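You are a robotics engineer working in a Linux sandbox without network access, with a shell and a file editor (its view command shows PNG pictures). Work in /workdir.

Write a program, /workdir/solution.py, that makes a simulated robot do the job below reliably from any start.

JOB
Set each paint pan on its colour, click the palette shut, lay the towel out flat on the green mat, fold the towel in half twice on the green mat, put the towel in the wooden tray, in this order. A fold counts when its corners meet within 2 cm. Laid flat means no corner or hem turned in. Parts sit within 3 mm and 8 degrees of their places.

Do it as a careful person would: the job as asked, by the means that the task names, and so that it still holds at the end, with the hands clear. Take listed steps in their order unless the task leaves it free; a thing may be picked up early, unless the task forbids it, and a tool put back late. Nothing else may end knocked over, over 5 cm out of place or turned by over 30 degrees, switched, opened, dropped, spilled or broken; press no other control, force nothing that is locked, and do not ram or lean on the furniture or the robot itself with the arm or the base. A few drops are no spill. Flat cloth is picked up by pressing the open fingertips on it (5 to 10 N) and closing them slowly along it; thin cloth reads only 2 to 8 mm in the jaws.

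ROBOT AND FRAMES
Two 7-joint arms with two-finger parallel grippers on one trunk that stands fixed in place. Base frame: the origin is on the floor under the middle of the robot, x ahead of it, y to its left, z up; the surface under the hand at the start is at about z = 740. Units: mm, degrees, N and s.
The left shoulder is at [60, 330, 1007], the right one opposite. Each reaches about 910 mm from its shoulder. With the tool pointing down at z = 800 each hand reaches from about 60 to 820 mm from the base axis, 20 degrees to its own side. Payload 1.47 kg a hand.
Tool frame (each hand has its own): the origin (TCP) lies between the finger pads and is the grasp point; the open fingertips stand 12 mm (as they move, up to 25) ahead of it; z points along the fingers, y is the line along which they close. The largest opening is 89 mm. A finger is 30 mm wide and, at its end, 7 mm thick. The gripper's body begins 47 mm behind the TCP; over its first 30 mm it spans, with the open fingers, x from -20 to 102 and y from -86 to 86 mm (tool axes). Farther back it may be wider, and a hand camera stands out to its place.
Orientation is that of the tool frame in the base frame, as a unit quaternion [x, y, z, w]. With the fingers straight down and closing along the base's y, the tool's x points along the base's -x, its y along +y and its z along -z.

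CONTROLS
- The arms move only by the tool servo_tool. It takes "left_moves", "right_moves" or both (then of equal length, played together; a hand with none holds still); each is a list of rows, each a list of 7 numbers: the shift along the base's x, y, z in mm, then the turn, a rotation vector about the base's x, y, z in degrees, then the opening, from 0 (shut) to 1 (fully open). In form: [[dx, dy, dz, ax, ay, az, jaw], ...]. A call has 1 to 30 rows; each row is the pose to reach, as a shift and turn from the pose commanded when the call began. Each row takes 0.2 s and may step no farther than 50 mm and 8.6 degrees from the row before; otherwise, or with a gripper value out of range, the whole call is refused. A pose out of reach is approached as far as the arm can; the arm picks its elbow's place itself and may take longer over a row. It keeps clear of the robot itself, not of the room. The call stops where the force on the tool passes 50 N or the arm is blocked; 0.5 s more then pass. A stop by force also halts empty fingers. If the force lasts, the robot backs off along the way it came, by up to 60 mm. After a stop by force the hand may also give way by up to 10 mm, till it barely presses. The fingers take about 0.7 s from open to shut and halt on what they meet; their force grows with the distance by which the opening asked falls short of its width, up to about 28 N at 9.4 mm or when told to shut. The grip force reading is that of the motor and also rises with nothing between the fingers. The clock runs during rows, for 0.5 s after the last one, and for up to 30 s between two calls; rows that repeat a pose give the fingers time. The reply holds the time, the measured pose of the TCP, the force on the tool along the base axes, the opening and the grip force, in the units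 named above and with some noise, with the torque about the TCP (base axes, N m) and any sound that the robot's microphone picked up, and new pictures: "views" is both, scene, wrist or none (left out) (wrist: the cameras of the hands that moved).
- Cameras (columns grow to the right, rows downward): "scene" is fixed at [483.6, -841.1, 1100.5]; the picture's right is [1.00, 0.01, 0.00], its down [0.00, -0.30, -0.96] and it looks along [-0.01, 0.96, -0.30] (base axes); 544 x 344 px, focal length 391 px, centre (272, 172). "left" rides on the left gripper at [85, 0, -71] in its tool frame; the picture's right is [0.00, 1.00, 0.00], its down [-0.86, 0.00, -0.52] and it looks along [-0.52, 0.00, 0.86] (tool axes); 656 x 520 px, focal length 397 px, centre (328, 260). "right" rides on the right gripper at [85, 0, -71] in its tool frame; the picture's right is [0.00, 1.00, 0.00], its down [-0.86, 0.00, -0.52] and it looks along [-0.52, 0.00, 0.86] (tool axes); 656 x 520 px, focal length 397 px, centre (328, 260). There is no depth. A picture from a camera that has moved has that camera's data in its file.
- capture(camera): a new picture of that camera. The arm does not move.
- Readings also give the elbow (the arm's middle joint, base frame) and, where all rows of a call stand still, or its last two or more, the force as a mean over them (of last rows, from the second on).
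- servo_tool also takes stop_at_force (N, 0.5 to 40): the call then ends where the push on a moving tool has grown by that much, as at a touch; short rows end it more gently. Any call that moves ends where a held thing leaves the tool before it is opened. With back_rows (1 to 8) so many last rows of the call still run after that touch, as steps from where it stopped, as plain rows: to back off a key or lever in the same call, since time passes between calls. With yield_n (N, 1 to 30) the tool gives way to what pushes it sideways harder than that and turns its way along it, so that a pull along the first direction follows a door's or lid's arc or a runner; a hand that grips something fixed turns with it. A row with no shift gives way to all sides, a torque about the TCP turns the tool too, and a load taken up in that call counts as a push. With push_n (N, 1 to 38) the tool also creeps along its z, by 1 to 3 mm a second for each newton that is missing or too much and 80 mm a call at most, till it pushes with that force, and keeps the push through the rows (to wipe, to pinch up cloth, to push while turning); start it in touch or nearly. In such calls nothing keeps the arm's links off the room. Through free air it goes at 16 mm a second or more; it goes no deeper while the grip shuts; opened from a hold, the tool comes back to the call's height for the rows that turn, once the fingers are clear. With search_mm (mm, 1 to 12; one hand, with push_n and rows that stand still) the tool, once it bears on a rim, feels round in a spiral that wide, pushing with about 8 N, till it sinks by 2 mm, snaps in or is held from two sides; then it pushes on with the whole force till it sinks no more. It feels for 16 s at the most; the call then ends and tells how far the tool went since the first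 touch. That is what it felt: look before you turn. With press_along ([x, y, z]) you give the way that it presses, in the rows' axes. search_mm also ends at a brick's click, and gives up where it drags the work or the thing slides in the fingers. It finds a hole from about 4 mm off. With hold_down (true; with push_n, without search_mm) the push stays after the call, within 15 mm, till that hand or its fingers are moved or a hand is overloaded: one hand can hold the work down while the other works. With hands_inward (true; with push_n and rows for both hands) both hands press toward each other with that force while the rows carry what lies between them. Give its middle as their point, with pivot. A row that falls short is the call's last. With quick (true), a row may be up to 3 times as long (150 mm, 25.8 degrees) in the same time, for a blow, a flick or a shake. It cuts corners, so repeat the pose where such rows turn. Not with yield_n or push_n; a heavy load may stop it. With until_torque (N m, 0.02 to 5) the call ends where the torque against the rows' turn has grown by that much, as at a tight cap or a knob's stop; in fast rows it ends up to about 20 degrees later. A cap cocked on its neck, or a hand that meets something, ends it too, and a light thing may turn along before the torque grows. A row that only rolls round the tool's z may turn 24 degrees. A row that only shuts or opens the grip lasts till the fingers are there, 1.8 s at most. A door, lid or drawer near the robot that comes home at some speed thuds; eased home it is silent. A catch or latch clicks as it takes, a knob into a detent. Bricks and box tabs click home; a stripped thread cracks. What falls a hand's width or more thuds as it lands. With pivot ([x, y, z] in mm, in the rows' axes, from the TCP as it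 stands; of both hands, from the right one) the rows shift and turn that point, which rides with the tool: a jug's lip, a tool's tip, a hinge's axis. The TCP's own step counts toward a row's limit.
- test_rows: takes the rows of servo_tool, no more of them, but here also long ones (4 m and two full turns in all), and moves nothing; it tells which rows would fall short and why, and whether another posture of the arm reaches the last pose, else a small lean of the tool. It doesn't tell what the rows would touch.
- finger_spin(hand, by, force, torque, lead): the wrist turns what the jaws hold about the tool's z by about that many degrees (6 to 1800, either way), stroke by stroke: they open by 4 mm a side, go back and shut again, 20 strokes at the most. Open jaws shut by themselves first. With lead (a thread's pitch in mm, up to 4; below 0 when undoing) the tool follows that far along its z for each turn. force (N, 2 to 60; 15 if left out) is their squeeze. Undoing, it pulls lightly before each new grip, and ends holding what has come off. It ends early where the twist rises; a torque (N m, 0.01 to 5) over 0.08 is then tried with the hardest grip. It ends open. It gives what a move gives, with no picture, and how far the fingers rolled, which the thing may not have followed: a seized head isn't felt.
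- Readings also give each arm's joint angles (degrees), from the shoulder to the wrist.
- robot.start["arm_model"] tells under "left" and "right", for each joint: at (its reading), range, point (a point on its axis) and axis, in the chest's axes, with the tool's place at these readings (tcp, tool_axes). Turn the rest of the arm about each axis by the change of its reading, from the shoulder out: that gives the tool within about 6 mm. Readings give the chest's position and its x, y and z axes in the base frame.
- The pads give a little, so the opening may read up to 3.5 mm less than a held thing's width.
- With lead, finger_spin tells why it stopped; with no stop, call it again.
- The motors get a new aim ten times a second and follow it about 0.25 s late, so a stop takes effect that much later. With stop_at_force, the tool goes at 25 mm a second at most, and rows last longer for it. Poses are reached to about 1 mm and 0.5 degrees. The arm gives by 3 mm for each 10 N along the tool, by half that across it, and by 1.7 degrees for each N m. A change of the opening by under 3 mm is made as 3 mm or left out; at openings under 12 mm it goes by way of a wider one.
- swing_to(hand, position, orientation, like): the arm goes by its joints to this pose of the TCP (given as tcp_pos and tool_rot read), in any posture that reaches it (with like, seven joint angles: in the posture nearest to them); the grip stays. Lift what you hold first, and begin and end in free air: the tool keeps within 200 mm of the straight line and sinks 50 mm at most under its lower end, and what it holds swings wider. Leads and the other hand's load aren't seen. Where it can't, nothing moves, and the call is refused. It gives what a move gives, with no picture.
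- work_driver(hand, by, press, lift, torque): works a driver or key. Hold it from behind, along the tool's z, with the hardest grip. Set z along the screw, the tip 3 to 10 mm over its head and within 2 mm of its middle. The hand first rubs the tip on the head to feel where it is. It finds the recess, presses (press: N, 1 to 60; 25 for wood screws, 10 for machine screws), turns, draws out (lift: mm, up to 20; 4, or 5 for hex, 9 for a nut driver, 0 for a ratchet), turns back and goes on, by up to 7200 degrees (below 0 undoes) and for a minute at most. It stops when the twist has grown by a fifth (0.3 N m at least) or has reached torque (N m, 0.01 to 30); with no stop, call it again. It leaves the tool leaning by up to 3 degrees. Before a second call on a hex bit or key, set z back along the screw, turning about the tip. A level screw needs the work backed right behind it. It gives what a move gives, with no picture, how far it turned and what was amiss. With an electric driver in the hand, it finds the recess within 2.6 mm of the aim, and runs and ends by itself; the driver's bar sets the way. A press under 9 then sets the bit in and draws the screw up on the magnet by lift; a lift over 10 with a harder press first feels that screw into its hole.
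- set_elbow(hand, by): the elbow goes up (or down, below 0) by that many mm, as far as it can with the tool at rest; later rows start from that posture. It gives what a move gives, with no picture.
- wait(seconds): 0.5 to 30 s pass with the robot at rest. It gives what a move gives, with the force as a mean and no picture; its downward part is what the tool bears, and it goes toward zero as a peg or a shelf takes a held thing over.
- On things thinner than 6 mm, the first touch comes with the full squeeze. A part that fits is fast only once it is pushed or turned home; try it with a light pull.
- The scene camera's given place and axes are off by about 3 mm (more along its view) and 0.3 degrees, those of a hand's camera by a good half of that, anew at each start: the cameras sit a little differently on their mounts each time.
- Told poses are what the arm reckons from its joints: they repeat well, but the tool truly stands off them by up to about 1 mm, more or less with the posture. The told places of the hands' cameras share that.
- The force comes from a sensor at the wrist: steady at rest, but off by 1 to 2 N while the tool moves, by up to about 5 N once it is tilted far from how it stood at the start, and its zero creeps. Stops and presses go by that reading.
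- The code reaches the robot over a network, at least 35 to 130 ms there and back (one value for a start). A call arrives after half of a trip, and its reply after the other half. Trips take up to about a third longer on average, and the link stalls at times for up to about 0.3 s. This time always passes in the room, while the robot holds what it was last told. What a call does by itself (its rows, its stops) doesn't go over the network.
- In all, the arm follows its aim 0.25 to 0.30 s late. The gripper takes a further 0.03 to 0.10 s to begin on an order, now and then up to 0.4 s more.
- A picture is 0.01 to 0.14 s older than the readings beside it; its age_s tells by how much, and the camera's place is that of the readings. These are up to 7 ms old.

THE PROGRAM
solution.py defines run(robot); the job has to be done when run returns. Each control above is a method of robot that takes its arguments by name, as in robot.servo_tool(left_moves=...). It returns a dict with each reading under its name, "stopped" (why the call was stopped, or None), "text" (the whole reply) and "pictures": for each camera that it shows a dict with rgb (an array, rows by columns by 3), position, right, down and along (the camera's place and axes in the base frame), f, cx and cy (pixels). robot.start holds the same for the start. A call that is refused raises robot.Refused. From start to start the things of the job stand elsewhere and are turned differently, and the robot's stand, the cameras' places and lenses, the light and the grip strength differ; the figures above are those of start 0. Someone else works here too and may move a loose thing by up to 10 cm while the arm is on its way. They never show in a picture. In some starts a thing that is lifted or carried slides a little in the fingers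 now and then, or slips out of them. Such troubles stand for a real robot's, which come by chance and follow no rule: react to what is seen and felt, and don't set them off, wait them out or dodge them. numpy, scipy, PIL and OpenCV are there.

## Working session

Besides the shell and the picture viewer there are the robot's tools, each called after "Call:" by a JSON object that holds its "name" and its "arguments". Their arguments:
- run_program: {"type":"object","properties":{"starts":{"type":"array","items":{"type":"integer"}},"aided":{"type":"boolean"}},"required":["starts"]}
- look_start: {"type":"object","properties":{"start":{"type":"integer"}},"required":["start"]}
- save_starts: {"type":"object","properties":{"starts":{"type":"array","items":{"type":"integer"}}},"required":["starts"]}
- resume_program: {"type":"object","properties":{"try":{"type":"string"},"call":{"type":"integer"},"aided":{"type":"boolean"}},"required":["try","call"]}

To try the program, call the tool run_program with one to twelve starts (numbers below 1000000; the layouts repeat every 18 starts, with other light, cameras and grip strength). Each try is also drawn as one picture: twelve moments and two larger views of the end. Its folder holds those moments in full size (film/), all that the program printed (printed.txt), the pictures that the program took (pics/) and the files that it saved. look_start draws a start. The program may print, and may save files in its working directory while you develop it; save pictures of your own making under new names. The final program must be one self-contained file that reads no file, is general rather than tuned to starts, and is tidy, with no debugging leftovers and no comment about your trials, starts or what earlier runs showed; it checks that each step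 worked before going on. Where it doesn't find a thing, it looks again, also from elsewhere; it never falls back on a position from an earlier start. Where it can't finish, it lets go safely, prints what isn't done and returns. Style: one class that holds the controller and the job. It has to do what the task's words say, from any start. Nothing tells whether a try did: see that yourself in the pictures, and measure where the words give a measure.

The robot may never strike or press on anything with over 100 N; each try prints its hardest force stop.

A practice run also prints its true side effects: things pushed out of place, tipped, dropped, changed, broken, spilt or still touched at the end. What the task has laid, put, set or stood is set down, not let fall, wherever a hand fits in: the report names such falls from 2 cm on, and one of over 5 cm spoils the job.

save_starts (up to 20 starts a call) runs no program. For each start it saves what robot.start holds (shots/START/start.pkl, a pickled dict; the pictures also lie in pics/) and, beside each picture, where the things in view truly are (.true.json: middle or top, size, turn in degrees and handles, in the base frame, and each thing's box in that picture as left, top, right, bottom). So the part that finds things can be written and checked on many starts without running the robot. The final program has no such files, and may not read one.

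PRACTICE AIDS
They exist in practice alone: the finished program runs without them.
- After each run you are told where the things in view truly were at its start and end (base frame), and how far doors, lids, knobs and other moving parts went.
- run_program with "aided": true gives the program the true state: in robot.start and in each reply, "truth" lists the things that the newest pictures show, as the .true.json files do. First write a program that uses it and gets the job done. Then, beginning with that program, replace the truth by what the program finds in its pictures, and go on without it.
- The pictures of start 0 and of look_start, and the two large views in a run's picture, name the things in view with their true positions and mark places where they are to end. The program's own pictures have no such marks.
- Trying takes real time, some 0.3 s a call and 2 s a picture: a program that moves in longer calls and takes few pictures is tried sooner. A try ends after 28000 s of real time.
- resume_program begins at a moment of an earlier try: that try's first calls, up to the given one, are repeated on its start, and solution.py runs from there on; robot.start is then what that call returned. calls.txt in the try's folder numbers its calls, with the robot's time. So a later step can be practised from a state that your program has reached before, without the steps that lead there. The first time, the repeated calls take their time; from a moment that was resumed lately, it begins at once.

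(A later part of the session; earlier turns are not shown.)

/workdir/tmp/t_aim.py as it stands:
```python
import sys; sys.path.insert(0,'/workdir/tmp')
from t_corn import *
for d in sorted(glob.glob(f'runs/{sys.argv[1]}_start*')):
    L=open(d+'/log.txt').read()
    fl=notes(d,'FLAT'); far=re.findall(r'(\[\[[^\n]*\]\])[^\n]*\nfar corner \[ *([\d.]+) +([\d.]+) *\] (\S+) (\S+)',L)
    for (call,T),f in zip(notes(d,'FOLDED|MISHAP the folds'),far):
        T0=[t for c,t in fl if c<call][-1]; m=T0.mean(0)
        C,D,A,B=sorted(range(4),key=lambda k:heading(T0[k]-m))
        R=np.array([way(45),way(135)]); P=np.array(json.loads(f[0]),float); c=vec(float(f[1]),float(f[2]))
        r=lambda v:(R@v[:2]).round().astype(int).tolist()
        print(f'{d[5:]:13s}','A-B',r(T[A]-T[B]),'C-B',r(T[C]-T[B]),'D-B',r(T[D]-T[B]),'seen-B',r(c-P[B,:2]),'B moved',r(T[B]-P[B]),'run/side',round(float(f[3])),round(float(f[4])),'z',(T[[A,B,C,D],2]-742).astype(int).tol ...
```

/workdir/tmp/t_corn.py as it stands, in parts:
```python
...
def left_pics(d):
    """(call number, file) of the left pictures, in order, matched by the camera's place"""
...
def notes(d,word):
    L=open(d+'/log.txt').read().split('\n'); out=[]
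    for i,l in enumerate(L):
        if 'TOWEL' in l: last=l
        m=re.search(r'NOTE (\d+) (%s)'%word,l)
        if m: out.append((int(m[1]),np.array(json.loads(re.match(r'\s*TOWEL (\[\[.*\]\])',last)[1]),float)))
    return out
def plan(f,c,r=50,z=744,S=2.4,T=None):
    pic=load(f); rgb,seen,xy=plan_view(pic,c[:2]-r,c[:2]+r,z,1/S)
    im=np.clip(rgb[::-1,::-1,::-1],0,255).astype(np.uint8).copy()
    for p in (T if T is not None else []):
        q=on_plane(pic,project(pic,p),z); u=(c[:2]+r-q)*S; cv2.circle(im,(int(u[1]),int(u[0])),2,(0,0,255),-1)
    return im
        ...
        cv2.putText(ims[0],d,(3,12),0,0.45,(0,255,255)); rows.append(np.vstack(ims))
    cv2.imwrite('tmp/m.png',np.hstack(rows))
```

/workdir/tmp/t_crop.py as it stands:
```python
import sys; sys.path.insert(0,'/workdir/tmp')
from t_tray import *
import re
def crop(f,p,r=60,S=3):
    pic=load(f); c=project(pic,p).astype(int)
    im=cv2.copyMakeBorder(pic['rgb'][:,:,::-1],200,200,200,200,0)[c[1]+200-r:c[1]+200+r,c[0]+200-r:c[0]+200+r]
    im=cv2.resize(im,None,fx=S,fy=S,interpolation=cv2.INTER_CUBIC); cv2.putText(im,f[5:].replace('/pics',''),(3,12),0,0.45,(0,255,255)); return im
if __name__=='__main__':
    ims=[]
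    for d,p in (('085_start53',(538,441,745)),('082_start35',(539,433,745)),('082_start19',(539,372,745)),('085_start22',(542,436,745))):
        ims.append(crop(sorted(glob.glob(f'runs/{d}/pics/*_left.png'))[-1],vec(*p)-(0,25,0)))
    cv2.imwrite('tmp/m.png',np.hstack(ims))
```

Call:
{"name": "run_program", "arguments": {"starts": [122,134,125,127,120,129,131,136], "aided": true}}

```text
start 122: the program ran to its end; ended at 244 s after 91 calls; force stops 0; side effects: none; picture: runs/091_start122/film.png
truly, at the start (base frame, mm): pocket palette middle [518.0, -254.0, 745.0], turned -90.0 degrees; paint pan middle [538.0, -436.0, 747.0], turned -94.0 degrees; paint pan middle [679.0, -160.0, 747.0], turned -93.0 degrees; paint pan middle [651.0, -273.0, 747.0], turned 43.0 degrees; paint pan middle [595.0, -305.0, 747.0], turned -64.0 degrees; paint pan middle [597.0, -244.0, 747.0], turned -77.0 degrees; paint pan middle [629.0, -179.0, 747.0], turned -51.0 degrees; paint pan middle [640.0, -360.0, 747.0], turned 148.0 degrees; palette lid middle [676.0, -438.0, 750.0], turned -176.0 degrees; towel middle [804.0, -269.0, 758.0], its own corners [[811.0, -218.0, 754.0], [871.0, -366.0, 741.0], [807.0, -297.0, 772.0], [712.0, -158.0, 741.0]], 26% lying open; green mat top [540.0, 155.0, 742.0], turned 90.0 degrees; cloth tray top [368.0, -300.0, 745.0], turned -90.0 degrees; wooden tray middle [368.0, -300.0, 752.0], turned -90.0 degrees
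truly, at the end (base frame, mm): pocket palette middle [518.0, -254.0, 745.0], turned -90.0 degrees; paint pan middle [538.0, -436.0, 747.0], turned -94.0 degrees; paint pan middle [674.0, -154.0, 747.0], turned -90.0 degrees; paint pan middle [651.0, -273.0, 747.0], turned 43.0 degrees; paint pan middle [595.0, -305.0, 747.0], turned -64.0 degrees; paint pan middle [597.0, -244.0, 747.0], turned -77.0 degrees; paint pan middle [629.0, -179.0, 747.0], turned -51.0 degrees; paint pan middle [640.0, -360.0, 747.0], turned 148.0 degrees; palette lid middle [676.0, -438.0, 750.0], turned -176.0 degrees; towel middle [368.0, -291.0, 749.0], its own corners [[298.0, -213.0, 751.0], [302.0, -183.0, 746.0], [305.0, -183.0, 748.0], [309.0, -201.0, 752.0]], 27% lying open; green mat top [540.0, 155.0, 742.0], turned 90.0 degrees; cloth tray top [368.0, -300.0, 745.0], turned -90.0 degrees; fabric stamp middle [292.0, 515.0, 766.0], turned -76.0 degrees; wooden tray middle [368.0, -300.0, 752.0], turned -90.0 degrees; stamp holder middle [375.0, 615.0, 750.0], turned -90.0 degrees; fabric stamp middle [292.0, 580.0, 766.0], turned -83.0 degrees
17 TIP [596. 138. 765.] L 428 tw 0 [208, 147, 221, 329, 142, 409]
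19 BITE left 1.2 [208, 147, 221, 329, 142, 409]
26 TRI right top left [(192, -4, 95, 262)] [163, 272, 277, 296, 149, 419]
37 TIP [450. 134. 757.] L 447 tw 0 [138, 280, 374, 218, 127, 474]
39 BITE right 2.1 [138, 280, 374, 218, 127, 474]
46 TRI left top left [(210, -14, 99, 365)] [159, 296, 360, 381, 223, 483]
58 HEM 330.035 [161, 297, 344, 381, 223, 476]
61 sides [389. 253. 389. 287.] 25 [235, 254, 393, 374, 445, 464]
64 sides [391. 290. 390. 293.] 10 [287, 291, 389, 384, 479, 486]
67 sides [393. 292. 395. 295.] 6 [294, 292, 394, 387, 485, 491]
67 FLAT [294, 292, 394, 387, 485, 491]
83 MEET [[534.0, 353.0], [536.0, 354.0], [526.0, 353.0]] 10 [7, 2, 10, 8, 12, 7]
83 FOLDED [7, 2, 10, 8, 12, 7]
87 CREASE 3.9 2.9 [7, 2, 10, 8, 12, 7]
91 END 4 [16, 4, 31, 19, 31, 20]

start 134: the program ran to its end; ended at 199 s after 71 calls; force stops 0; side effects: none; picture: runs/091_start134/film.png
truly, at the start (base frame, mm): pocket palette middle [465.0, -260.0, 745.0], turned -90.0 degrees; paint pan middle [522.0, -208.0, 747.0], turned -89.0 degrees; paint pan middle [529.0, -255.0, 747.0], turned 24.0 degrees; paint pan middle [636.0, -307.0, 747.0], turned -73.0 degrees; paint pan middle [706.0, -352.0, 747.0], turned 116.0 degrees; paint pan middle [577.0, -216.0, 747.0], turned 101.0 degrees; paint pan middle [600.0, -167.0, 747.0], turned -162.0 degrees; paint pan middle [585.0, -324.0, 747.0], turned -102.0 degrees; palette lid middle [568.0, -400.0, 750.0], turned 0.0 degrees; towel middle [759.0, -222.0, 757.0], its own corners [[765.0, -195.0, 741.0], [840.0, -308.0, 742.0], [755.0, -219.0, 781.0], [662.0, -131.0, 743.0]], 26% lying open; green mat top [490.0, 155.0, 742.0], turned 90.0 degrees; cloth tray top [318.0, -300.0, 745.0], turned -90.0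 degrees; wooden tray middle [318.0, -300.0, 752.0], turned -90.0 degrees
truly, at the end (base frame, mm): pocket palette middle [465.0, -260.0, 745.0], turned -90.0 degrees; paint pan middle [522.0, -208.0, 747.0], turned -89.0 degrees; paint pan middle [529.0, -255.0, 747.0], turned 24.0 degrees; paint pan middle [636.0, -307.0, 747.0], turned -73.0 degrees; paint pan middle [706.0, -352.0, 747.0], turned 116.0 degrees; paint pan middle [577.0, -216.0, 747.0], turned 101.0 degrees; paint pan middle [600.0, -167.0, 747.0], turned -162.0 degrees; paint pan middle [585.0, -324.0, 747.0], turned -102.0 degrees; palette lid middle [568.0, -400.0, 750.0], turned 0.0 degrees; towel middle [318.0, -292.0, 749.0], its own corners [[248.0, -196.0, 751.0], [251.0, -194.0, 748.0], [253.0, -195.0, 746.0], [253.0, -197.0, 760.0]], 26% lying open; green mat top [490.0, 155.0, 742.0], turned 90.0 degrees; cloth tray top [318.0, -300.0, 745.0], turned -90.0 degrees; folded t-shirt middle [509.0, 612.0, 771.0], turned -89.0 degrees; wooden tray middle [318.0, -300.0, 752.0], turned -90.0 degrees; folded t-shirt middle [518.0, 617.0, 750.0], turned -91.0 degrees; stamp holder middle [325.0, 615.0, 750.0], turned -90.0 degrees
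17 TIP [486. 131. 759.] L 441 tw 0 [213, 144, 226, 322, 116, 406]
19 BITE left 1.5 [213, 144, 226, 322, 116, 406]
26 TRI right top right [(183, 12, 100, 348)] [291, 123, 317, 313, 226, 433]
37 HEM 322.835 [293, 123, 317, 308, 243, 431]
41 sides [387. 283. 362. 244.] 50 [203, 170, 319, 373, 329, 447]
44 sides [394. 298. 369. 290.] 21 [293, 235, 389, 374, 433, 490]
47 sides [392. 296. 396. 294.] 5 [296, 295, 389, 393, 487, 493]
47 FLAT [296, 295, 389, 393, 487, 493]
63 MEET [[538.0, 356.0], [537.0, 355.0], [533.0, 358.0]] 6 [10, 5, 6, 15, 6, 14]
63 FOLDED [10, 5, 6, 15, 6, 14]
67 CREASE 4.3 27.7 [10, 5, 6, 15, 6, 14]
71 END 4 [10, 3, 5, 14, 7, 13]

start 125: the program ran to its end; ended at 487 s after 192 calls; force stops 0; side effects: none; picture: runs/091_start125/film.png
truly, at the start (base frame, mm): pocket palette middle [465.0, -10.0, 745.0], turned -90.0 degrees; paint pan middle [554.0, 90.0, 747.0], turned 70.0 degrees; paint pan middle [619.0, 84.0, 747.0], turned -86.0 degrees; paint pan middle [592.0, -210.0, 747.0], turned -66.0 degrees; paint pan middle [634.0, -32.0, 747.0], turned 32.0 degrees; paint pan middle [531.0, 22.0, 747.0], turned 47.0 degrees; paint pan middle [610.0, 27.0, 747.0], turned -96.0 degrees; paint pan middle [581.0, -71.0, 747.0], turned -79.0 degrees; palette lid middle [562.0, -145.0, 750.0], turned 2.0 degrees; towel middle [758.0, 4.0, 759.0], its own corners [[744.0, 10.0, 741.0], [821.0, -92.0, 742.0], [775.0, -37.0, 787.0], [681.0, 113.0, 743.0]], 26% lying open; green mat top [490.0, 405.0, 742.0], turned 90.0 degrees; cloth tray top [318.0, -50.0, 745.0], turned -90.0 degrees; wooden tray middle [318.0, -50.0, 752.0], turned -90.0 degrees
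truly, at the end (base frame, mm): pocket palette middle [465.0, -10.0, 745.0], turned -90.0 degrees; paint pan middle [554.0, 90.0, 747.0], turned 70.0 degrees; paint pan middle [619.0, 84.0, 747.0], turned -86.0 degrees; paint pan middle [634.0, -32.0, 747.0], turned 32.0 degrees; paint pan middle [531.0, 22.0, 747.0], turned 47.0 degrees; paint pan middle [610.0, 27.0, 747.0], turned -96.0 degrees; paint pan middle [581.0, -71.0, 747.0], turned -79.0 degrees; palette lid middle [562.0, -145.0, 750.0], turned 2.0 degrees; towel middle [593.0, 342.0, 744.0], its own corners [[460.0, 532.0, 743.0], [459.0, 141.0, 755.0], [676.0, 145.0, 743.0], [679.0, 543.0, 743.0]], 85% lying open; green mat top [490.0, 405.0, 742.0], turned 90.0 degrees; cloth tray top [318.0, -50.0, 745.0], turned -90.0 degrees; wooden tray middle [318.0, -50.0, 752.0], turned -90.0 degrees; folded t-shirt middle [509.0, 862.0, 771.0], turned -89.0 degrees; fabric stamp middle [242.0, 765.0, 766.0], turned -76.0 degrees; stamp holder middle [325.0, 865.0, 750.0], turned -90.0 degrees; folded t-shirt middle [518.0, 867.0, 750.0], turned -91.0 degrees
38 TIP [492. 341. 767.] L 29 tw 0 [116, 85, 127, 177, 72, 242]
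39 MISHAP the towel slipped out [116, 85, 127, 177, 72, 242]
77 TIP [502. 323. 767.] L 383 tw 0 [160, 73, 191, 282, 123, 350]
79 BITE left 2.0 [160, 73, 191, 282, 123, 350]
84 TRI right top right [(204, 15, 94, 342), (141, -17, 101, 187)] [191, 177, 322, 216, 148, 313]
90 TIP [438. 258. 771.] L 458 tw 0 [135, 182, 378, 276, 202, 453]
92 BITE right 2.4 [135, 182, 378, 276, 202, 453]
99 TRI right top right [(194, 13, 96, 373), (158, -17, 98, 192)] [245, 187, 379, 386, 213, 478]
111 HEM 336.095 [249, 182, 376, 384, 214, 469]
114 MISHAP the towel does not lie open [251, 200, 363, 237, 221, 436]
127 TIP [456. 296. 765.] L 439 tw 0 [202, 176, 233, 320, 131, 422]
129 BITE right 2.8 [202, 176, 233, 320, 131, 422]
135 TRI left top left [(149, 5, 94, 219), (187, -18, 106, 378)] [286, 224, 385, 364, 173, 463]
147 TIP [492. 252. 772.] L 479 tw 0 [146, 237, 394, 256, 170, 479]
149 BITE left 1.6 [146, 237, 394, 256, 170, 479]
158 TRI left top left [(215, -9, 106, 376)] [294, 212, 384, 338, 173, 475]
177 HEM 346.415 [266, 213, 378, 309, 166, 471]
180 sides [386. 215. 399. 223.] 41 [141, 155, 371, 395, 391, 429]
183 sides [392. 247. 401. 266.] 9 [230, 215, 389, 398, 440, 464]
186 sides [393. 249. 400. 254.] 11 [220, 212, 386, 398, 439, 456]
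190 sides [395. 250. 401. 257.] 7 [219, 217, 391, 398, 443, 458]
190 MISHAP the towel does not come to lie flat [219, 217, 391, 398, 443, 458]
Stopped the towel does not come to lie flat
192 END 2 [219, 217, 391, 398, 443, 458]

start 127: the program ran to its end; ended at 486 s after 197 calls; force stops 0; side effects: none; picture: runs/091_start127/film.png
truly, at the start (base frame, mm): pocket palette middle [517.0, -116.0, 747.0], turned -96.0 degrees; paint pan middle [602.0, -154.0, 747.0], turned -149.0 degrees; paint pan middle [668.0, -65.0, 747.0], turned -131.0 degrees; paint pan middle [720.0, -211.0, 747.0], turned -93.0 degrees; paint pan middle [567.0, -265.0, 747.0], turned -78.0 degrees; paint pan middle [587.0, -88.0, 747.0], turned -101.0 degrees; paint pan middle [641.0, -228.0, 747.0], turned -9.0 degrees; paint pan middle [656.0, -133.0, 747.0], turned -54.0 degrees; palette lid middle [591.0, -335.0, 750.0], turned 2.0 degrees; towel middle [826.0, -130.0, 758.0], its own corners [[838.0, -93.0, 751.0], [905.0, -207.0, 741.0], [840.0, -149.0, 783.0], [743.0, -10.0, 743.0]], 27% lying open; green mat top [540.0, 255.0, 742.0], turned 90.0 degrees; cloth tray top [368.0, -200.0, 745.0], turned -90.0 degrees; wooden tray middle [368.0, -200.0, 752.0], turned -90.0 degrees
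truly, at the end (base frame, mm): pocket palette middle [517.0, -116.0, 747.0], turned -96.0 degrees; paint pan middle [602.0, -154.0, 747.0], turned -149.0 degrees; paint pan middle [668.0, -65.0, 747.0], turned -131.0 degrees; paint pan middle [720.0, -211.0, 747.0], turned -93.0 degrees; paint pan middle [567.0, -265.0, 747.0], turned -78.0 degrees; paint pan middle [587.0, -88.0, 747.0], turned -101.0 degrees; paint pan middle [641.0, -228.0, 747.0], turned -9.0 degrees; paint pan middle [656.0, -133.0, 747.0], turned -54.0 degrees; palette lid middle [591.0, -335.0, 750.0], turned 2.0 degrees; towel middle [364.0, -187.0, 750.0], its own corners [[300.0, -87.0, 753.0], [297.0, -88.0, 751.0], [296.0, -83.0, 746.0], [285.0, -124.0, 756.0]], 28% lying open; green mat top [540.0, 255.0, 742.0], turned 90.0 degrees; cloth tray top [368.0, -200.0, 745.0], turned -90.0 degrees; wooden tray middle [368.0, -200.0, 752.0], turned -90.0 degrees; fabric stamp middle [292.0, 615.0, 766.0], turned -76.0 degrees; fabric stamp middle [292.0, 680.0, 766.0], turned -83.0 degrees; stamp holder middle [375.0, 715.0, 750.0], turned -90.0 degrees
19 TIP [500. 289. 767.] L 415 tw 0 [216, 146, 205, 325, 117, 412]
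21 BITE left 2.0 [216, 146, 205, 325, 117, 412]
28 TRI right top right [(179, 2, 109, 280), (148, -32, 127, 209)] [268, 221, 275, 302, 59, 410]
42 TIP [519.  93. 770.] L 379 tw 0 [124, 259, 388, 214, 163, 422]
44 BITE right 2.0 [124, 259, 388, 214, 163, 422]
49 TRI left top right [(242, -49, 96, 441), (239, 52, 106, 240)] [245, 287, 385, 397, 453, 488]
57 TIP [554. 302. 769.] L 462 tw 0 [250, 125, 390, 242, 478, 183]
59 BITE left 1.6 [250, 125, 390, 242, 478, 183]
65 TRI right top left [(184, -13, 106, 232), (199, 13, 106, 378)] [252, 241, 380, 391, 490, 181]
93 MISHAP the lowest corner of the towel is not to be seen [103, 238, 228, 385, 462, 157]
114 TIP [538. 111. 765.] L 408 tw 0 [88, 204, 229, 337, 424, 141]
116 BITE right 1.6 [88, 204, 229, 337, 424, 141]
121 TRI left top left [(149, -14, 103, 347), (190, 8, 108, 248)] [264, 232, 372, 365, 454, 164]
127 TIP [496. 307. 776.] L 472 tw 0 [281, 156, 388, 224, 491, 188]
129 BITE left 2.0 [281, 156, 388, 224, 491, 188]
137 TRI left top left [(180, -6, 103, 343), (193, 8, 107, 249)] [262, 257, 361, 373, 490, 139]
149 HEM 330 [260, 294, 384, 355, 486, 133]
154 sides [377. 290. 390. 281.] 26 [276, 257, 376, 392, 489, 445]
157 sides [389. 293. 389. 283.] 6 [289, 291, 387, 389, 494, 475]
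160 sides [389. 293. 388. 288.] 4 [292, 293, 388, 390, 495, 478]
160 FLAT [292, 293, 388, 390, 495, 478]
176 MEET [[537.0, 373.0], [538.0, 373.0], [529.0, 369.0]] 10 [12, 9, 4, 20, 8, 12]
176 FOLDED [12, 9, 4, 20, 8, 12]
180 MISHAP the towel slipped out [12, 9, 4, 20, 8, 12]
186 CREASE 0.8 27.4 [12, 9, 4, 20, 9, 11]
187 MISHAP the towel slipped out [12, 9, 4, 20, 9, 11]
192 CREASE 2.0 28.0 [35, 9, 3, 41, 10, 34]
197 END 4 [40, 7, 4, 44, 9, 38]

start 120: the program ran to its end; ended at 424 s after 157 calls; force stops 1, the hardest at 57 N; side effects: none; picture: runs/091_start120/film.png
truly, at the start (base frame, mm): pocket palette middle [468.0, -165.0, 745.0], turned -86.0 degrees; paint pan middle [543.0, -113.0, 747.0], turned -75.0 degrees; paint pan middle [489.0, -292.0, 747.0], turned -176.0 degrees; paint pan middle [541.0, -227.0, 747.0], turned -44.0 degrees; paint pan middle [626.0, -175.0, 747.0], turned 6.0 degrees; paint pan middle [558.0, -167.0, 747.0], turned -96.0 degrees; paint pan middle [535.0, -64.0, 747.0], turned -10.0 degrees; paint pan middle [606.0, -223.0, 747.0], turned -58.0 degrees; palette lid middle [647.0, -331.0, 750.0], turned 13.0 degrees; towel middle [754.0, -169.0, 758.0], its own corners [[761.0, -118.0, 754.0], [821.0, -266.0, 741.0], [757.0, -197.0, 772.0], [662.0, -58.0, 741.0]], 26% lying open; green mat top [490.0, 255.0, 742.0], turned 90.0 degrees; cloth tray top [318.0, -200.0, 745.0], turned -90.0 degrees; wooden tray middle [318.0, -200.0, 752.0], turned -90.0 degrees
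truly, at the end (base frame, mm): pocket palette middle [468.0, -165.0, 745.0], turned -86.0 degrees; paint pan middle [543.0, -113.0, 747.0], turned -75.0 degrees; paint pan middle [489.0, -292.0, 747.0], turned -176.0 degrees; paint pan middle [541.0, -227.0, 747.0], turned -44.0 degrees; paint pan middle [626.0, -175.0, 747.0], turned 6.0 degrees; paint pan middle [558.0, -167.0, 747.0], turned -96.0 degrees; paint pan middle [535.0, -64.0, 747.0], turned -10.0 degrees; paint pan middle [606.0, -223.0, 747.0], turned -58.0 degrees; palette lid middle [647.0, -331.0, 750.0], turned 13.0 degrees; towel middle [313.0, -195.0, 749.0], its own corners [[240.0, -103.0, 751.0], [245.0, -100.0, 750.0], [250.0, -103.0, 746.0], [236.0, -104.0, 753.0]], 27% lying open; green mat top [490.0, 255.0, 742.0], turned 90.0 degrees; cloth tray top [318.0, -200.0, 745.0], turned -90.0 degrees; wooden tray middle [318.0, -200.0, 752.0], turned -90.0 degrees; folded t-shirt middle [509.0, 712.0, 771.0], turned -89.0 degrees; fabric stamp middle [242.0, 615.0, 766.0], turned -76.0 degrees; stamp holder middle [325.0, 715.0, 750.0], turned -90.0 degrees
17 TIP [528. 241. 770.] L 419 tw 0 [206, 156, 218, 325, 142, 406]
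19 BITE left 0.8 [206, 156, 218, 325, 142, 406]
25 TRI right top right [(205, 14, 95, 362)] [256, 113, 340, 291, 260, 397]
34 TIP [406. 140. 767.] L 464 tw 0 [145, 249, 376, 231, 165, 463]
36 BITE right 2.1 [145, 249, 376, 231, 165, 463]
44 TRI right top right [(205, 12, 98, 389), (149, -13, 116, 238)] [296, 235, 385, 350, 154, 474]
58 HEM 359.285 [296, 236, 385, 313, 150, 473]
61 sides [381. 268. 396. 235.] 11 [254, 229, 387, 396, 461, 459]
64 sides [393. 293. 393. 293.] 4 [292, 294, 388, 392, 483, 493]
64 FLAT [292, 294, 388, 392, 483, 493]
74 MISHAP the doubled hem is not between the fingers [292, 294, 388, 392, 483, 493]
89 TIP [499. 186. 766.] L 427 tw 0 [82, 194, 339, 263, 205, 406]
91 BITE right 2.1 [82, 194, 339, 263, 205, 406]
96 TRI left top right [(190, 15, 101, 232), (180, -19, 103, 375)] [236, 211, 365, 384, 199, 454]
103 TIP [428. 293. 768.] L 469 tw 0 [232, 143, 244, 389, 163, 467]
105 BITE left 1.1 [232, 143, 244, 389, 163, 467]
112 TRI right top right [(173, 18, 102, 381), (181, -17, 106, 226)] [224, 230, 389, 387, 205, 482]
125 HEM 346.745 [295, 227, 385, 369, 169, 472]
128 sides [377. 261. 394. 239.] 13 [252, 229, 379, 391, 450, 458]
133 sides [388. 289. 393. 294.] 8 [292, 289, 386, 388, 474, 493]
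133 FLAT [292, 289, 386, 388, 474, 493]
149 MEET [[532.0, 377.0], [521.0, 382.0], [525.0, 387.0]] 12 [9, 8, 5, 18, 9, 13]
149 FOLDED [9, 8, 5, 18, 9, 13]
153 CREASE 4.8 27.6 [9, 8, 5, 18, 9, 13]
157 END 4 [5, 7, 6, 16, 11, 10]

start 129: the program ran to its end; ended at 247 s after 94 calls; force stops 0; side effects: none; picture: runs/091_start129/film.png
truly, at the start (base frame, mm): pocket palette middle [465.0, -210.0, 745.0], turned -90.0 degrees; paint pan middle [624.0, -243.0, 747.0], turned -102.0 degrees; paint pan middle [545.0, -157.0, 747.0], turned -104.0 degrees; paint pan middle [559.0, -228.0, 747.0], turned -78.0 degrees; paint pan middle [545.0, -320.0, 747.0], turned 92.0 degrees; paint pan middle [585.0, -109.0, 749.0], turned 140.0 degrees; paint pan middle [525.0, -109.0, 748.0], turned 117.0 degrees; paint pan middle [561.0, -272.0, 747.0], turned 103.0 degrees; palette lid middle [539.0, -392.0, 750.0], turned 7.0 degrees; towel middle [754.0, -219.0, 758.0], its own corners [[761.0, -168.0, 754.0], [821.0, -316.0, 741.0], [757.0, -247.0, 772.0], [662.0, -108.0, 741.0]], 26% lying open; green mat top [490.0, 205.0, 742.0], turned 90.0 degrees; cloth tray top [318.0, -250.0, 745.0], turned -90.0 degrees; wooden tray middle [318.0, -250.0, 752.0], turned -90.0 degrees
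truly, at the end (base frame, mm): pocket palette middle [465.0, -210.0, 745.0], turned -90.0 degrees; paint pan middle [624.0, -243.0, 747.0], turned -102.0 degrees; paint pan middle [545.0, -157.0, 747.0], turned -104.0 degrees; paint pan middle [559.0, -228.0, 747.0], turned -78.0 degrees; paint pan middle [545.0, -320.0, 747.0], turned 92.0 degrees; paint pan middle [585.0, -109.0, 749.0], turned 140.0 degrees; paint pan middle [525.0, -109.0, 748.0], turned 117.0 degrees; paint pan middle [561.0, -272.0, 747.0], turned 103.0 degrees; palette lid middle [539.0, -392.0, 750.0], turned 7.0 degrees; towel middle [313.0, -245.0, 749.0], its own corners [[240.0, -154.0, 755.0], [240.0, -152.0, 748.0], [241.0, -154.0, 746.0], [236.0, -155.0, 756.0]], 26% lying open; green mat top [490.0, 205.0, 742.0], turned 90.0 degrees; cloth tray top [318.0, -250.0, 745.0], turned -90.0 degrees; wooden tray middle [318.0, -250.0, 752.0], turned -90.0 degrees; folded t-shirt middle [509.0, 662.0, 771.0], turned -89.0 degrees; fabric stamp middle [242.0, 565.0, 766.0], turned -76.0 degrees; stamp holder middle [325.0, 665.0, 750.0], turned -90.0 degrees
18 TIP [446. 239. 774.] L 414 tw 0 [210, 100, 227, 318, 130, 397]
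20 BITE left 2.3 [210, 100, 227, 318, 130, 397]
27 TRI right top right [(169, -12, 109, 252), (201, 17, 112, 364)] [237, 245, 341, 298, 111, 409]
35 TIP [472.  79. 778.] L 482 tw 0 [149, 245, 363, 220, 134, 452]
37 BITE right 1.3 [149, 245, 363, 220, 134, 452]
46 TRI right top right [(170, -4, 98, 252), (210, 14, 97, 388)] [297, 246, 384, 358, 148, 466]
64 HEM 333.68 [269, 245, 373, 311, 129, 462]
67 sides [385. 273. 394. 242.] 25 [255, 234, 371, 396, 452, 458]
70 sides [390. 289. 395. 294.] 6 [290, 296, 388, 394, 483, 494]
70 FLAT [290, 296, 388, 394, 483, 494]
86 MEET [[539.0, 350.0], [537.0, 361.0], [539.0, 360.0]] 11 [9, 4, 6, 15, 9, 13]
86 FOLDED [9, 4, 6, 15, 9, 13]
90 CREASE 4.8 28.2 [9, 4, 6, 15, 9, 13]
94 END 4 [4, 3, 7, 11, 9, 9]

start 131: the program ran to its end; ended at 342 s after 137 calls; force stops 0; side effects: none; picture: runs/091_start131/film.png
truly, at the start (base frame, mm): pocket palette middle [465.0, -110.0, 745.0], turned -90.0 degrees; paint pan middle [556.0, -48.0, 747.0], turned -87.0 degrees; paint pan middle [635.0, -132.0, 747.0], turned 30.0 degrees; paint pan middle [527.0, -91.0, 747.0], turned -128.0 degrees; paint pan middle [546.0, -147.0, 747.0], turned -32.0 degrees; paint pan middle [483.0, -249.0, 747.0], turned 70.0 degrees; paint pan middle [591.0, -7.0, 747.0], turned 81.0 degrees; paint pan middle [601.0, -190.0, 747.0], turned 18.0 degrees; palette lid middle [608.0, -281.0, 750.0], turned -7.0 degrees; towel middle [771.0, -118.0, 757.0], its own corners [[772.0, -103.0, 741.0], [857.0, -219.0, 754.0], [770.0, -67.0, 782.0], [685.0, -26.0, 742.0]], 25% lying open; green mat top [490.0, 305.0, 742.0], turned 90.0 degrees; cloth tray top [318.0, -150.0, 745.0], turned -90.0 degrees; wooden tray middle [318.0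, -150.0, 752.0], turned -90.0 degrees
truly, at the end (base frame, mm): pocket palette middle [465.0, -110.0, 745.0], turned -90.0 degrees; paint pan middle [556.0, -48.0, 747.0], turned -87.0 degrees; paint pan middle [635.0, -132.0, 747.0], turned 30.0 degrees; paint pan middle [527.0, -91.0, 747.0], turned -128.0 degrees; paint pan middle [546.0, -147.0, 747.0], turned -32.0 degrees; paint pan middle [483.0, -249.0, 747.0], turned 70.0 degrees; paint pan middle [591.0, -7.0, 747.0], turned 81.0 degrees; paint pan middle [601.0, -190.0, 747.0], turned 18.0 degrees; palette lid middle [608.0, -281.0, 750.0], turned -7.0 degrees; towel middle [576.0, 257.0, 743.0], its own corners [[726.0, 57.0, 743.0], [723.0, 453.0, 745.0], [427.0, 456.0, 745.0], [440.0, 65.0, 743.0]], 100% lying open; green mat top [490.0, 305.0, 742.0], turned 90.0 degrees; cloth tray top [318.0, -150.0, 745.0], turned -90.0 degrees; wooden tray middle [318.0, -150.0, 752.0], turned -90.0 degrees; folded t-shirt middle [509.0, 762.0, 771.0], turned -89.0 degrees; fabric stamp middle [242.0, 665.0, 766.0], turned -76.0 degrees; stamp holder middle [325.0, 765.0, 750.0], turned -90.0 degrees
17 TIP [550. 273. 779.] L 410 tw 0 [228, 158, 200, 304, 77, 395]
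19 BITE left 1.5 [228, 158, 200, 304, 77, 395]
26 TRI right top left [(205, -8, 96, 270)] [275, 276, 153, 309, 178, 423]
34 TIP [462. 208. 771.] L 454 tw 0 [125, 285, 360, 187, 128, 463]
36 BITE right 2.0 [125, 285, 360, 187, 128, 463]
44 TRI left top left [(150, 11, 96, 211), (208, -10, 96, 369)] [223, 296, 372, 381, 166, 486]
56 HEM 335.27 [223, 294, 370, 377, 161, 482]
59 sides [455. 251. 455. 251.] 99 [242, 266, 336, 380, 150, 451]
59 MISHAP the towel does not lie open [242, 266, 336, 380, 150, 451]
73 TIP [554. 187. 766.] L 408 tw 0 [66, 183, 227, 347, 387, 186]
75 BITE right 1.5 [66, 183, 227, 347, 387, 186]
82 TRI left top right [(162, -14, 100, 365), (219, 7, 111, 274)] [282, 208, 377, 362, 457, 173]
90 TIP [480. 273. 766.] L 483 tw 0 [291, 154, 384, 213, 492, 165]
92 BITE left 3.2 [291, 154, 384, 213, 492, 165]
101 TRI right top right [(146, -11, 101, 214), (200, 1, 107, 351)] [284, 207, 364, 344, 476, 145]
113 HEM 335.63 [281, 208, 345, 360, 469, 155]
116 sides [354. 307. 400. 218.] 23 [280, 195, 395, 371, 461, 436]
119 sides [392. 286. 389. 296.] 12 [284, 291, 386, 388, 495, 469]
122 sides [393. 296. 395. 297.] 13 [283, 295, 394, 390, 497, 477]
125 sides [396. 296. 399. 298.] 11 [287, 296, 396, 391, 499, 481]
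127 sides [395. 295. 399. 297.] 11 [287, 296, 396, 391, 499, 481]
129 sides [395. 294. 399. 298.] 11 [286, 296, 396, 391, 499, 480]
131 sides [395. 296. 400. 296.] 12 [286, 296, 396, 391, 499, 480]
131 MISHAP the towel does not come to lie flat [286, 296, 396, 391, 499, 480]
135 MISHAP the corner is not where it was seen [286, 296, 396, 391, 499, 480]
Stopped the corner is not where it was seen
137 END 2 [286, 296, 396, 391, 499, 480]

start 136: the program ran to its end; ended at 301 s after 108 calls; force stops 0; side effects: none; picture: runs/091_start136/film.png
truly, at the start (base frame, mm): pocket palette middle [465.0, -210.0, 745.0], turned -90.0 degrees; paint pan middle [563.0, -108.0, 749.0], turned 154.0 degrees; paint pan middle [625.0, -112.0, 747.0], turned 13.0 degrees; paint pan middle [493.0, -413.0, 747.0], turned -92.0 degrees; paint pan middle [555.0, -191.0, 747.0], turned 72.0 degrees; paint pan middle [614.0, -197.0, 747.0], turned 82.0 degrees; paint pan middle [585.0, -272.0, 747.0], turned -108.0 degrees; paint pan middle [529.0, -259.0, 747.0], turned 124.0 degrees; palette lid middle [537.0, -348.0, 750.0], turned -1.0 degrees; towel middle [777.0, -199.0, 759.0], its own corners [[773.0, -164.0, 749.0], [836.0, -301.0, 741.0], [783.0, -225.0, 776.0], [680.0, -96.0, 741.0]], 25% lying open; green mat top [490.0, 205.0, 742.0], turned 90.0 degrees; cloth tray top [318.0, -250.0, 745.0], turned -90.0 degrees; wooden tray middle [318.0, -250.0, 752.0], turned -90.0 degrees
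truly, at the end (base frame, mm): pocket palette middle [465.0, -210.0, 745.0], turned -90.0 degrees; paint pan middle [563.0, -108.0, 749.0], turned 154.0 degrees; paint pan middle [625.0, -112.0, 747.0], turned 13.0 degrees; paint pan middle [493.0, -413.0, 747.0], turned -92.0 degrees; paint pan middle [555.0, -191.0, 747.0], turned 72.0 degrees; paint pan middle [614.0, -197.0, 747.0], turned 82.0 degrees; paint pan middle [585.0, -272.0, 747.0], turned -108.0 degrees; paint pan middle [529.0, -259.0, 747.0], turned 124.0 degrees; palette lid middle [537.0, -348.0, 750.0], turned -1.0 degrees; towel middle [317.0, -246.0, 749.0], its own corners [[246.0, -154.0, 756.0], [251.0, -150.0, 746.0], [252.0, -155.0, 748.0], [250.0, -148.0, 748.0]], 26% lying open; green mat top [490.0, 205.0, 742.0], turned 90.0 degrees; cloth tray top [318.0, -250.0, 745.0], turned -90.0 degrees; wooden tray middle [318.0, -250.0, 752.0], turned -90.0 degrees; folded t-shirt middle [510.0, 662.0, 771.0], turned -89.0 degrees; fabric stamp middle [242.0, 565.0, 766.0], turned -76.0 degrees; stamp holder middle [325.0, 665.0, 750.0], turned -90.0 degrees
19 TIP [491. 240. 767.] L 313 tw 0 [243, 153, 102, 148, 111, 299]
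21 BITE left 1.5 [243, 153, 102, 148, 111, 299]
28 TRI right top right [(176, 35, 100, 294)] [185, 229, 266, 123, 93, 313]
35 TIP [472.  82. 772.] L 467 tw 0 [98, 270, 390, 238, 141, 483]
37 BITE right 2.0 [98, 270, 390, 238, 141, 483]
45 TRI right top left [(172, -4, 97, 237), (199, 6, 102, 350)] [293, 246, 360, 365, 129, 474]
51 TIP [472.  58. 766.] L 471 tw 0 [108, 272, 387, 243, 137, 489]
53 BITE right 2.0 [108, 272, 387, 243, 137, 489]
61 TRI left top left [(176, -8, 94, 343), (200, 4, 102, 262)] [275, 276, 380, 359, 128, 477]
72 HEM 323.66 [275, 293, 345, 375, 109, 478]
75 sides [392. 265. 394. 267.] 22 [261, 279, 389, 353, 446, 470]
78 sides [397. 265. 395. 274.] 21 [264, 288, 388, 356, 454, 470]
81 sides [399. 262. 398. 284.] 12 [263, 291, 391, 371, 471, 469]
84 sides [397. 296. 399. 293.] 7 [293, 293, 391, 384, 478, 494]
84 FLAT [293, 293, 391, 384, 478, 494]
100 MEET [[540.0, 354.0], [533.0, 356.0], [539.0, 357.0]] 7 [11, 7, 12, 9, 10, 3]
100 FOLDED [11, 7, 12, 9, 10, 3]
104 CREASE 4.4 28.1 [11, 7, 12, 9, 10, 3]
108 END 4 [11, 5, 12, 7, 10, 3]
```

```bash
cd /workdir; c(){ grep '^\[' runs/091_start$1/log.txt | awk -v a=$2 -v b=$3 '{n=substr($1,2)+0} n>=a&&n<=b' | sed 's/ real [0-9]*//; s/ servo t=[0-9.]*//' | cut -c1-${4:-210}; }; echo 122; c 122 85 90 | sed 's/q\[[^]]*\]//g'; echo 127; c 127 178 192 | sed 's/q\[[^]]*\]//g'; echo 120; c 120 65 76 260; grep -h -i 'stopped' runs/091_start120/log.txt | cut -c1-300; grep -c 'out of reach' runs/091*/log.txt | tr '\n' ' '
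```

```text
122
[85 +4.0] l 420 499.3 1052.9 -0.1 -0.2 0.1 88.8 F[-0.4,0.1,-0.1] g0  r 447.3 156.8 770.3 -43.3 3 2.9 47.7 F[0.3,-0.1,4.1] g1 
[86 +3.6] r 473.1 185.1 773.2 -43.3 2.5 2.7 6 F[-0.4,-1.1,4.7] g9 
[87 +1.0] r 472.2 183.4 781.6 -43.3 2.3 2.7 3.9 F[0.5,-0.1,-0.5] g3 
[88 +4.2] r 368.9 -298.7 824.8 0 -0.2 22.3 2.7 F[0.7,0.4,-0.1] g27 
[89 +1.8] r 369.8 -395.1 777.5 -0.2 0.1 35.2 2.7 F[0.7,-0.1,2.0] g27 
[90 +2.0] r 369.5 -439.3 867.2 -0.4 0.1 35 15.9 F[1.1,0.6,-0.5] g0 
127
[178 +3.8] l 420.1 522.5 1052.4 0 0.1 0.1 88.9 F[0.4,0.4,-0.1] g0  r 447.1 178.5 768.5 -44.3 2.7 3.1 47.6 F[-0.2,0.4,3.3] g0 
[179 +3.6] r 473.5 205.4 772 -44.5 2.8 2.9 2.7 F[-0.9,-0.8,4.9] g4 
[180 +1.4] r 473.1 205 780.7 -44.5 2.8 2.8 0 F[0.1,0.4,-0.5] g23  stopped in row 2 (right hand): the held thing left the tool; the comma
[181 +0.9] r 472.7 205 840.5 -44.5 2.7 2.7 30.4 F[-0.3,0.4,-1.0] g0 
[182 +1.2] r 472.6 204.9 901.1 -44.5 2.7 2.7 30.4 F[0.1,0.7,-0.3] g0 
[183 +2.1] r 482.8 251 1063.9 0.2 31.7 1 88.9 F[0.1,0.5,-0.7] g0 
[184 +3.3] l 420.1 522.5 1052.4 -0 0.1 0.1 88.9 F[0.3,0.2,-0.2] g0  r 457.3 192.2 767.7 -43.8 2.6 2.9 49.1 F[-0.1,0.4,2.4] g0 
[185 +3.8] r 484.9 220 771.9 -43.9 2.5 2.6 4.7 F[-1.0,0.1,4.1] g3 
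[186 +1.5] r 484.9 219.6 780.8 -43.9 2.5 2.7 0.8 F[0.0,0.5,-0.5] g27 
[187 +1.5] r 409.3 136.2 820.1 -42.6 15.2 16.2 0 F[0.1,0.2,-1.1] g24  stopped in row 5 (right hand): the held thing left the tool; the comma
[188 +1.0] r 409.1 135.7 879.6 -42.6 15 16.2 30 F[0.1,0.3,-1.1] g0 
[189 +2.1] r 427 194.4 1066.1 0 31 -0.1 88.9 F[0.0,0.2,-1.0] g0 
[190 +3.3] l 420.1 522.5 1052.3 -0 0.1 0.1 88.9 F[0.4,0.2,-0.2] g0  r 453.1 198.2 766.8 -44.8 2.7 2.4 50.7 F[0.6,0.4,1.6] g0 
[191 +3.8] r 481.5 226.8 769.5 -45.1 2.2 2.7 2 F[-0.8,0.0,2.9] g28 
[192 +1.0] r 481.4 225.8 780.2 -45.1 2.2 2.6 2 F[0.2,0.5,-0.6] g28 
120
[65 +4.5] l 564 358.6 767.2 92.3 -0 0.2 46.4 F[0.2,0.4,4.0] g0 q[33,31,-38,119,30,39,68] r 577.1 -2.2 766.8 91.6 -0.1 -0.1 46.7 F[-0.9,-0.5,3.2] g0 q[6,47,32,90,-30,51,-41]
[66 +2.3] l 565.8 358 768.5 91.9 0.3 -0.2 5.1 F[0.4,-0.7,7.2] g3 q[33,31,-37,119,30,39,67] r 578.4 -1.7 768.4 91.7 0.2 0.3 2.5 F[0.7,0.4,5.4] g28 q[5,47,34,90,-31,51,-40]
[67 +1.4] l 563.5 357.5 794.3 91.9 -0.1 -0.1 2.5 F[0.2,-0.4,0.5] g28 q[35,27,-40,119,26,42,70] r 576.5 -3.1 794 91.8 -0.2 0.1 2.5 F[-0.2,0.1,0.1] g28 q[4,45,35,90,-30,54,-41]
[68 +4.9] l 543.5 476.2 919.3 44.9 -17.4 17.8 2.5 F[-0.0,-0.6,0.3] g28 q[30,26,-45,99,-2,74,31] r 285.1 219.2 918.6 45.1 -17.9 17.7 2.5 F[-0.2,0.6,0.1] g28 q[19,29,47,101,3,49,14]
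[69 +3.3] l 684.8 335.1 773.3 45 -18.5 18.5 2.5 F[0.7,-0.2,0.5] g28 q[18,68,-30,47,10,87,44] r 428.7 76.5 772 44.9 -21.2 21.3 2.5 F[-0.2,0.5,0.4] g28 q[0,43,42,107,2,42,-11]
[70 +2.2] l 684.5 335.3 843.2 45.1 -16.6 18.3 21.7 F[0.5,-0.5,0.3] g0 q[20,60,-31,50,8,90,43]
[71 +4.0] l 589.4 429.8 819.6 89.8 -0.2 -0.1 11.2 F[0.4,-0.6,0.4] g0 q[26,30,-41,110,26,49,61]
[72 +5.3] l 324.8 67.3 852.9 0 41.3 40.9 50 F[-0.1,-0.7,0.1] g0 q[56,14,16,132,-53,80,106] r 451.7 92.6 857.9 36.4 -43.4 21.6 2.5 F[-0.2,0.7,0.1] g28 q[4,55,42,74,9,81,0]
[73 +1.3] l 330.6 74 832.5 0.1 40.7 41.2 50 F[0.1,-0.6,-0.1] g0 q[56,16,15,132,-54,77,108]
[74 +2.7] l 369.8 113.1 798 0.1 40.7 41.2 11.2 F[0.3,-0.5,0.1] g28 q[51,19,11,136,-62,70,111]
[75 +1.8] l 430.9 142.7 860.5 -7.7 29.1 18.3 3.2 F[1.2,-1.8,0.9] g28 q[34,-4,3,145,-55,39,75] r 502.3 97.7 904.1 34.1 -24.2 12.2 2.5 F[0.3,0.4,2.6] g28 q[13,48,36,67,-1,81,8] stops so far: 1, the hardest at 57 N stopped in row 6 (left hand): the force on the t
[76 +2.7] l 431.2 145.6 926.8 -6.4 26.4 18 43.5 F[-0.6,-1.2,0.3] g0 q[35,-12,3,142,-41,48,60] r 504 95.1 968.9 33.3 -24.6 12.1 43.5 F[0.8,0.9,-0.5] g0 q[15,47,36,57,0,91,11] stops so far: 1, the hardest at 57 N
[75 servo t=191.7 +1.8 real 10] l 430.9 142.7 860.5 -7.7 29.1 18.3 3.2 F[1.2,-1.8,0.9] g28 q[34,-4,3,145,-55,39,75] r 502.3 97.7 904.1 34.1 -24.2 12.2 2.5 F[0.3,0.4,2.6] g28 q[13,48,36,67,-1,81,8] stops so far: 1, the hardest at 57 N stopped in row 6 (left hand): the force on the tool passed its lim
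runs/091_start120/log.txt:0 runs/091_start122/log.txt:0 runs/091_start125/log.txt:3 runs/091_start127/log.txt:0 runs/091_start129/log.txt:0 runs/091_start131/log.txt:0 runs/091_start134/log.txt:0 runs/091_start136/log.txt:0 
```

```bash
cd /workdir && python3 tmp/t_aim.py 091 | cut -c1-150; cat > tmp/t_pack2.py <<'E'
import sys; sys.path.insert(0,'/workdir/tmp')
from t_corn import *
ims=[]
for d in sys.argv[1:]:
    P=left_pics('runs/'+d)
    for call,T in notes('runs/'+d,'FOLDED'):
        f=P[max(k for k in P if k<=call)]
        im=plan(f,T.mean(0)-(15,120,0),r=145,z=746,S=1.3,T=T); cv2.putText(im,d,(3,12),0,0.45,(0,255,255)); ims.append(im)
while len(ims)%4: ims.append(ims[0]*0)
cv2.imwrite('tmp/m.png',np.vstack([np.hstack(ims[k:k+4]) for k in range(0,len(ims),4)]))
E
python3 tmp/t_pack2.py 091_start122 091_start127 091_start134 091_start136 091_start120 091_start129 090_start106 090_start117; for d in runs/09[01]*; do grep -h -B4 'NOTE.*CREASE' $d/log.txt | grep '^\[' | head -3 | sed 's/.* r \([^q]*\)q.*/\1/' | awk '{printf "%s z%s j%s %s %s | ", "", $3,$7,$8,$9}'; echo ${d:5}; done
```

```text
091_start120  A-B [-6, -6] C-B [-4, 3] D-B [-4, 11] seen-B [-1, 5] B moved [1, 1] run/side 260 23 z [1, 3, 4, 7] far [532. 377.]
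091_start122  A-B [-1, 1] C-B [-8, -1] D-B [-10, 6] seen-B [-5, 2] B moved [0, 1] run/side 262 22 z [1, 2, 4, 5] far [534. 353.]
091_start127  A-B [8, 1] C-B [3, 1] D-B [-7, 6] seen-B [1, 3] B moved [1, 1] run/side 262 18 z [1, 5, 7, 13] far [537. 373.]
091_start129  A-B [-2, 1] C-B [-1, -1] D-B [1, 8] seen-B [-2, -1] B moved [0, 0] run/side 263 17 z [1, 4, 10, 14] far [539. 350.]
091_start134  A-B [-4, -3] C-B [-6, 1] D-B [-7, 1] seen-B [-3, 1] B moved [1, 1] run/side 267 22 z [1, 3, 5, 15] far [538. 356.]
091_start136  A-B [6, 1] C-B [8, 1] D-B [1, 7] seen-B [4, 4] B moved [-1, 1] run/side 267 19 z [1, 3, 3, 10] far [540. 354.]
 z767.5 j47.1 F[0.2,0.8,1.9] g0 |  z769.8 j4.9 F[-0.8,-0.7,2.9] g28 |  z781.2 j4.9 F[-0.4,0.2,0.3] g28 | 090_start103
 z767.2 j46.9 F[-0.4,-0.4,2.0] g0 |  z769.9 j5 F[-0.7,-1.4,3.4] g28 |  z781.1 j5 F[-0.5,-0.9,0.5] g28 | 090_start104
 z767.5 j47.5 F[0.7,0.5,2.9] g1 |  z770.3 j4.9 F[-0.9,-1.1,3.7] g28 |  z781.1 j4.9 F[-0.4,0.1,0.3] g29 | 090_start106
 z768.8 j47.5 F[0.1,0.2,3.2] g1 |  z770.2 j5 F[-0.7,-0.1,1.6] g27 |  z781.8 j5 F[-0.1,0.0,0.7] g27 | 090_start107
 z766.9 j47.2 F[-0.0,0.7,1.5] g0 |  z769.7 j5.2 F[-0.4,-0.6,3.4] g27 |  z779.9 j5.2 F[0.0,0.4,-0.3] g28 | 090_start114
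 z766.9 j47.6 F[0.8,0.7,1.7] g1 |  z769.4 j5.3 F[-0.2,-0.7,3.6] g28 |  z780.1 j4.8 F[-1.2,-1.7,-0.1] g29 | 090_start117
 z768.2 j47.7 F[-0.2,-0.0,2.6] g0 |  z770.1 j4.8 F[-0.5,-1.0,3.3] g28 |  z781.1 j4.8 F[-1.2,-1.9,-0.2] g28 | 091_start120
 z770.3 j47.7 F[0.3,-0.1,4.1] g1 |  z773.2 j6 F[-0.4,-1.1,4.7] g9 |  z781.6 j3.9 F[0.5,-0.1,-0.5] g3 | 091_start122
091_start125
 z767.7 j49.1 F[-0.1,0.4,2.4] g0 |  z771.9 j4.7 F[-1.0,0.1,4.1] g3 |  z780.8 j0.8 F[0.0,0.5,-0.5] g27 | 091_start127
 z767.5 j46.8 F[-0.3,0.3,2.1] g1 |  z770.1 j4.8 F[0.1,-1.0,3.5] g28 |  z780.4 j4.8 F[0.0,0.1,-0.2] g28 | 091_start129
091_start131
 z769.1 j47.2 F[0.1,0.7,3.9] g1 |  z770.4 j4.8 F[-0.9,-0.7,4.1] g28 |  z781.4 j4.3 F[-0.1,0.2,0.2] g28 | 091_start134
 z767.7 j47.5 F[0.2,0.5,2.3] g0 |  z770.3 j4.4 F[-0.1,-0.8,3.1] g28 |  z780.5 j4.4 F[-0.1,0.2,-0.3] g28 | 091_start136
```

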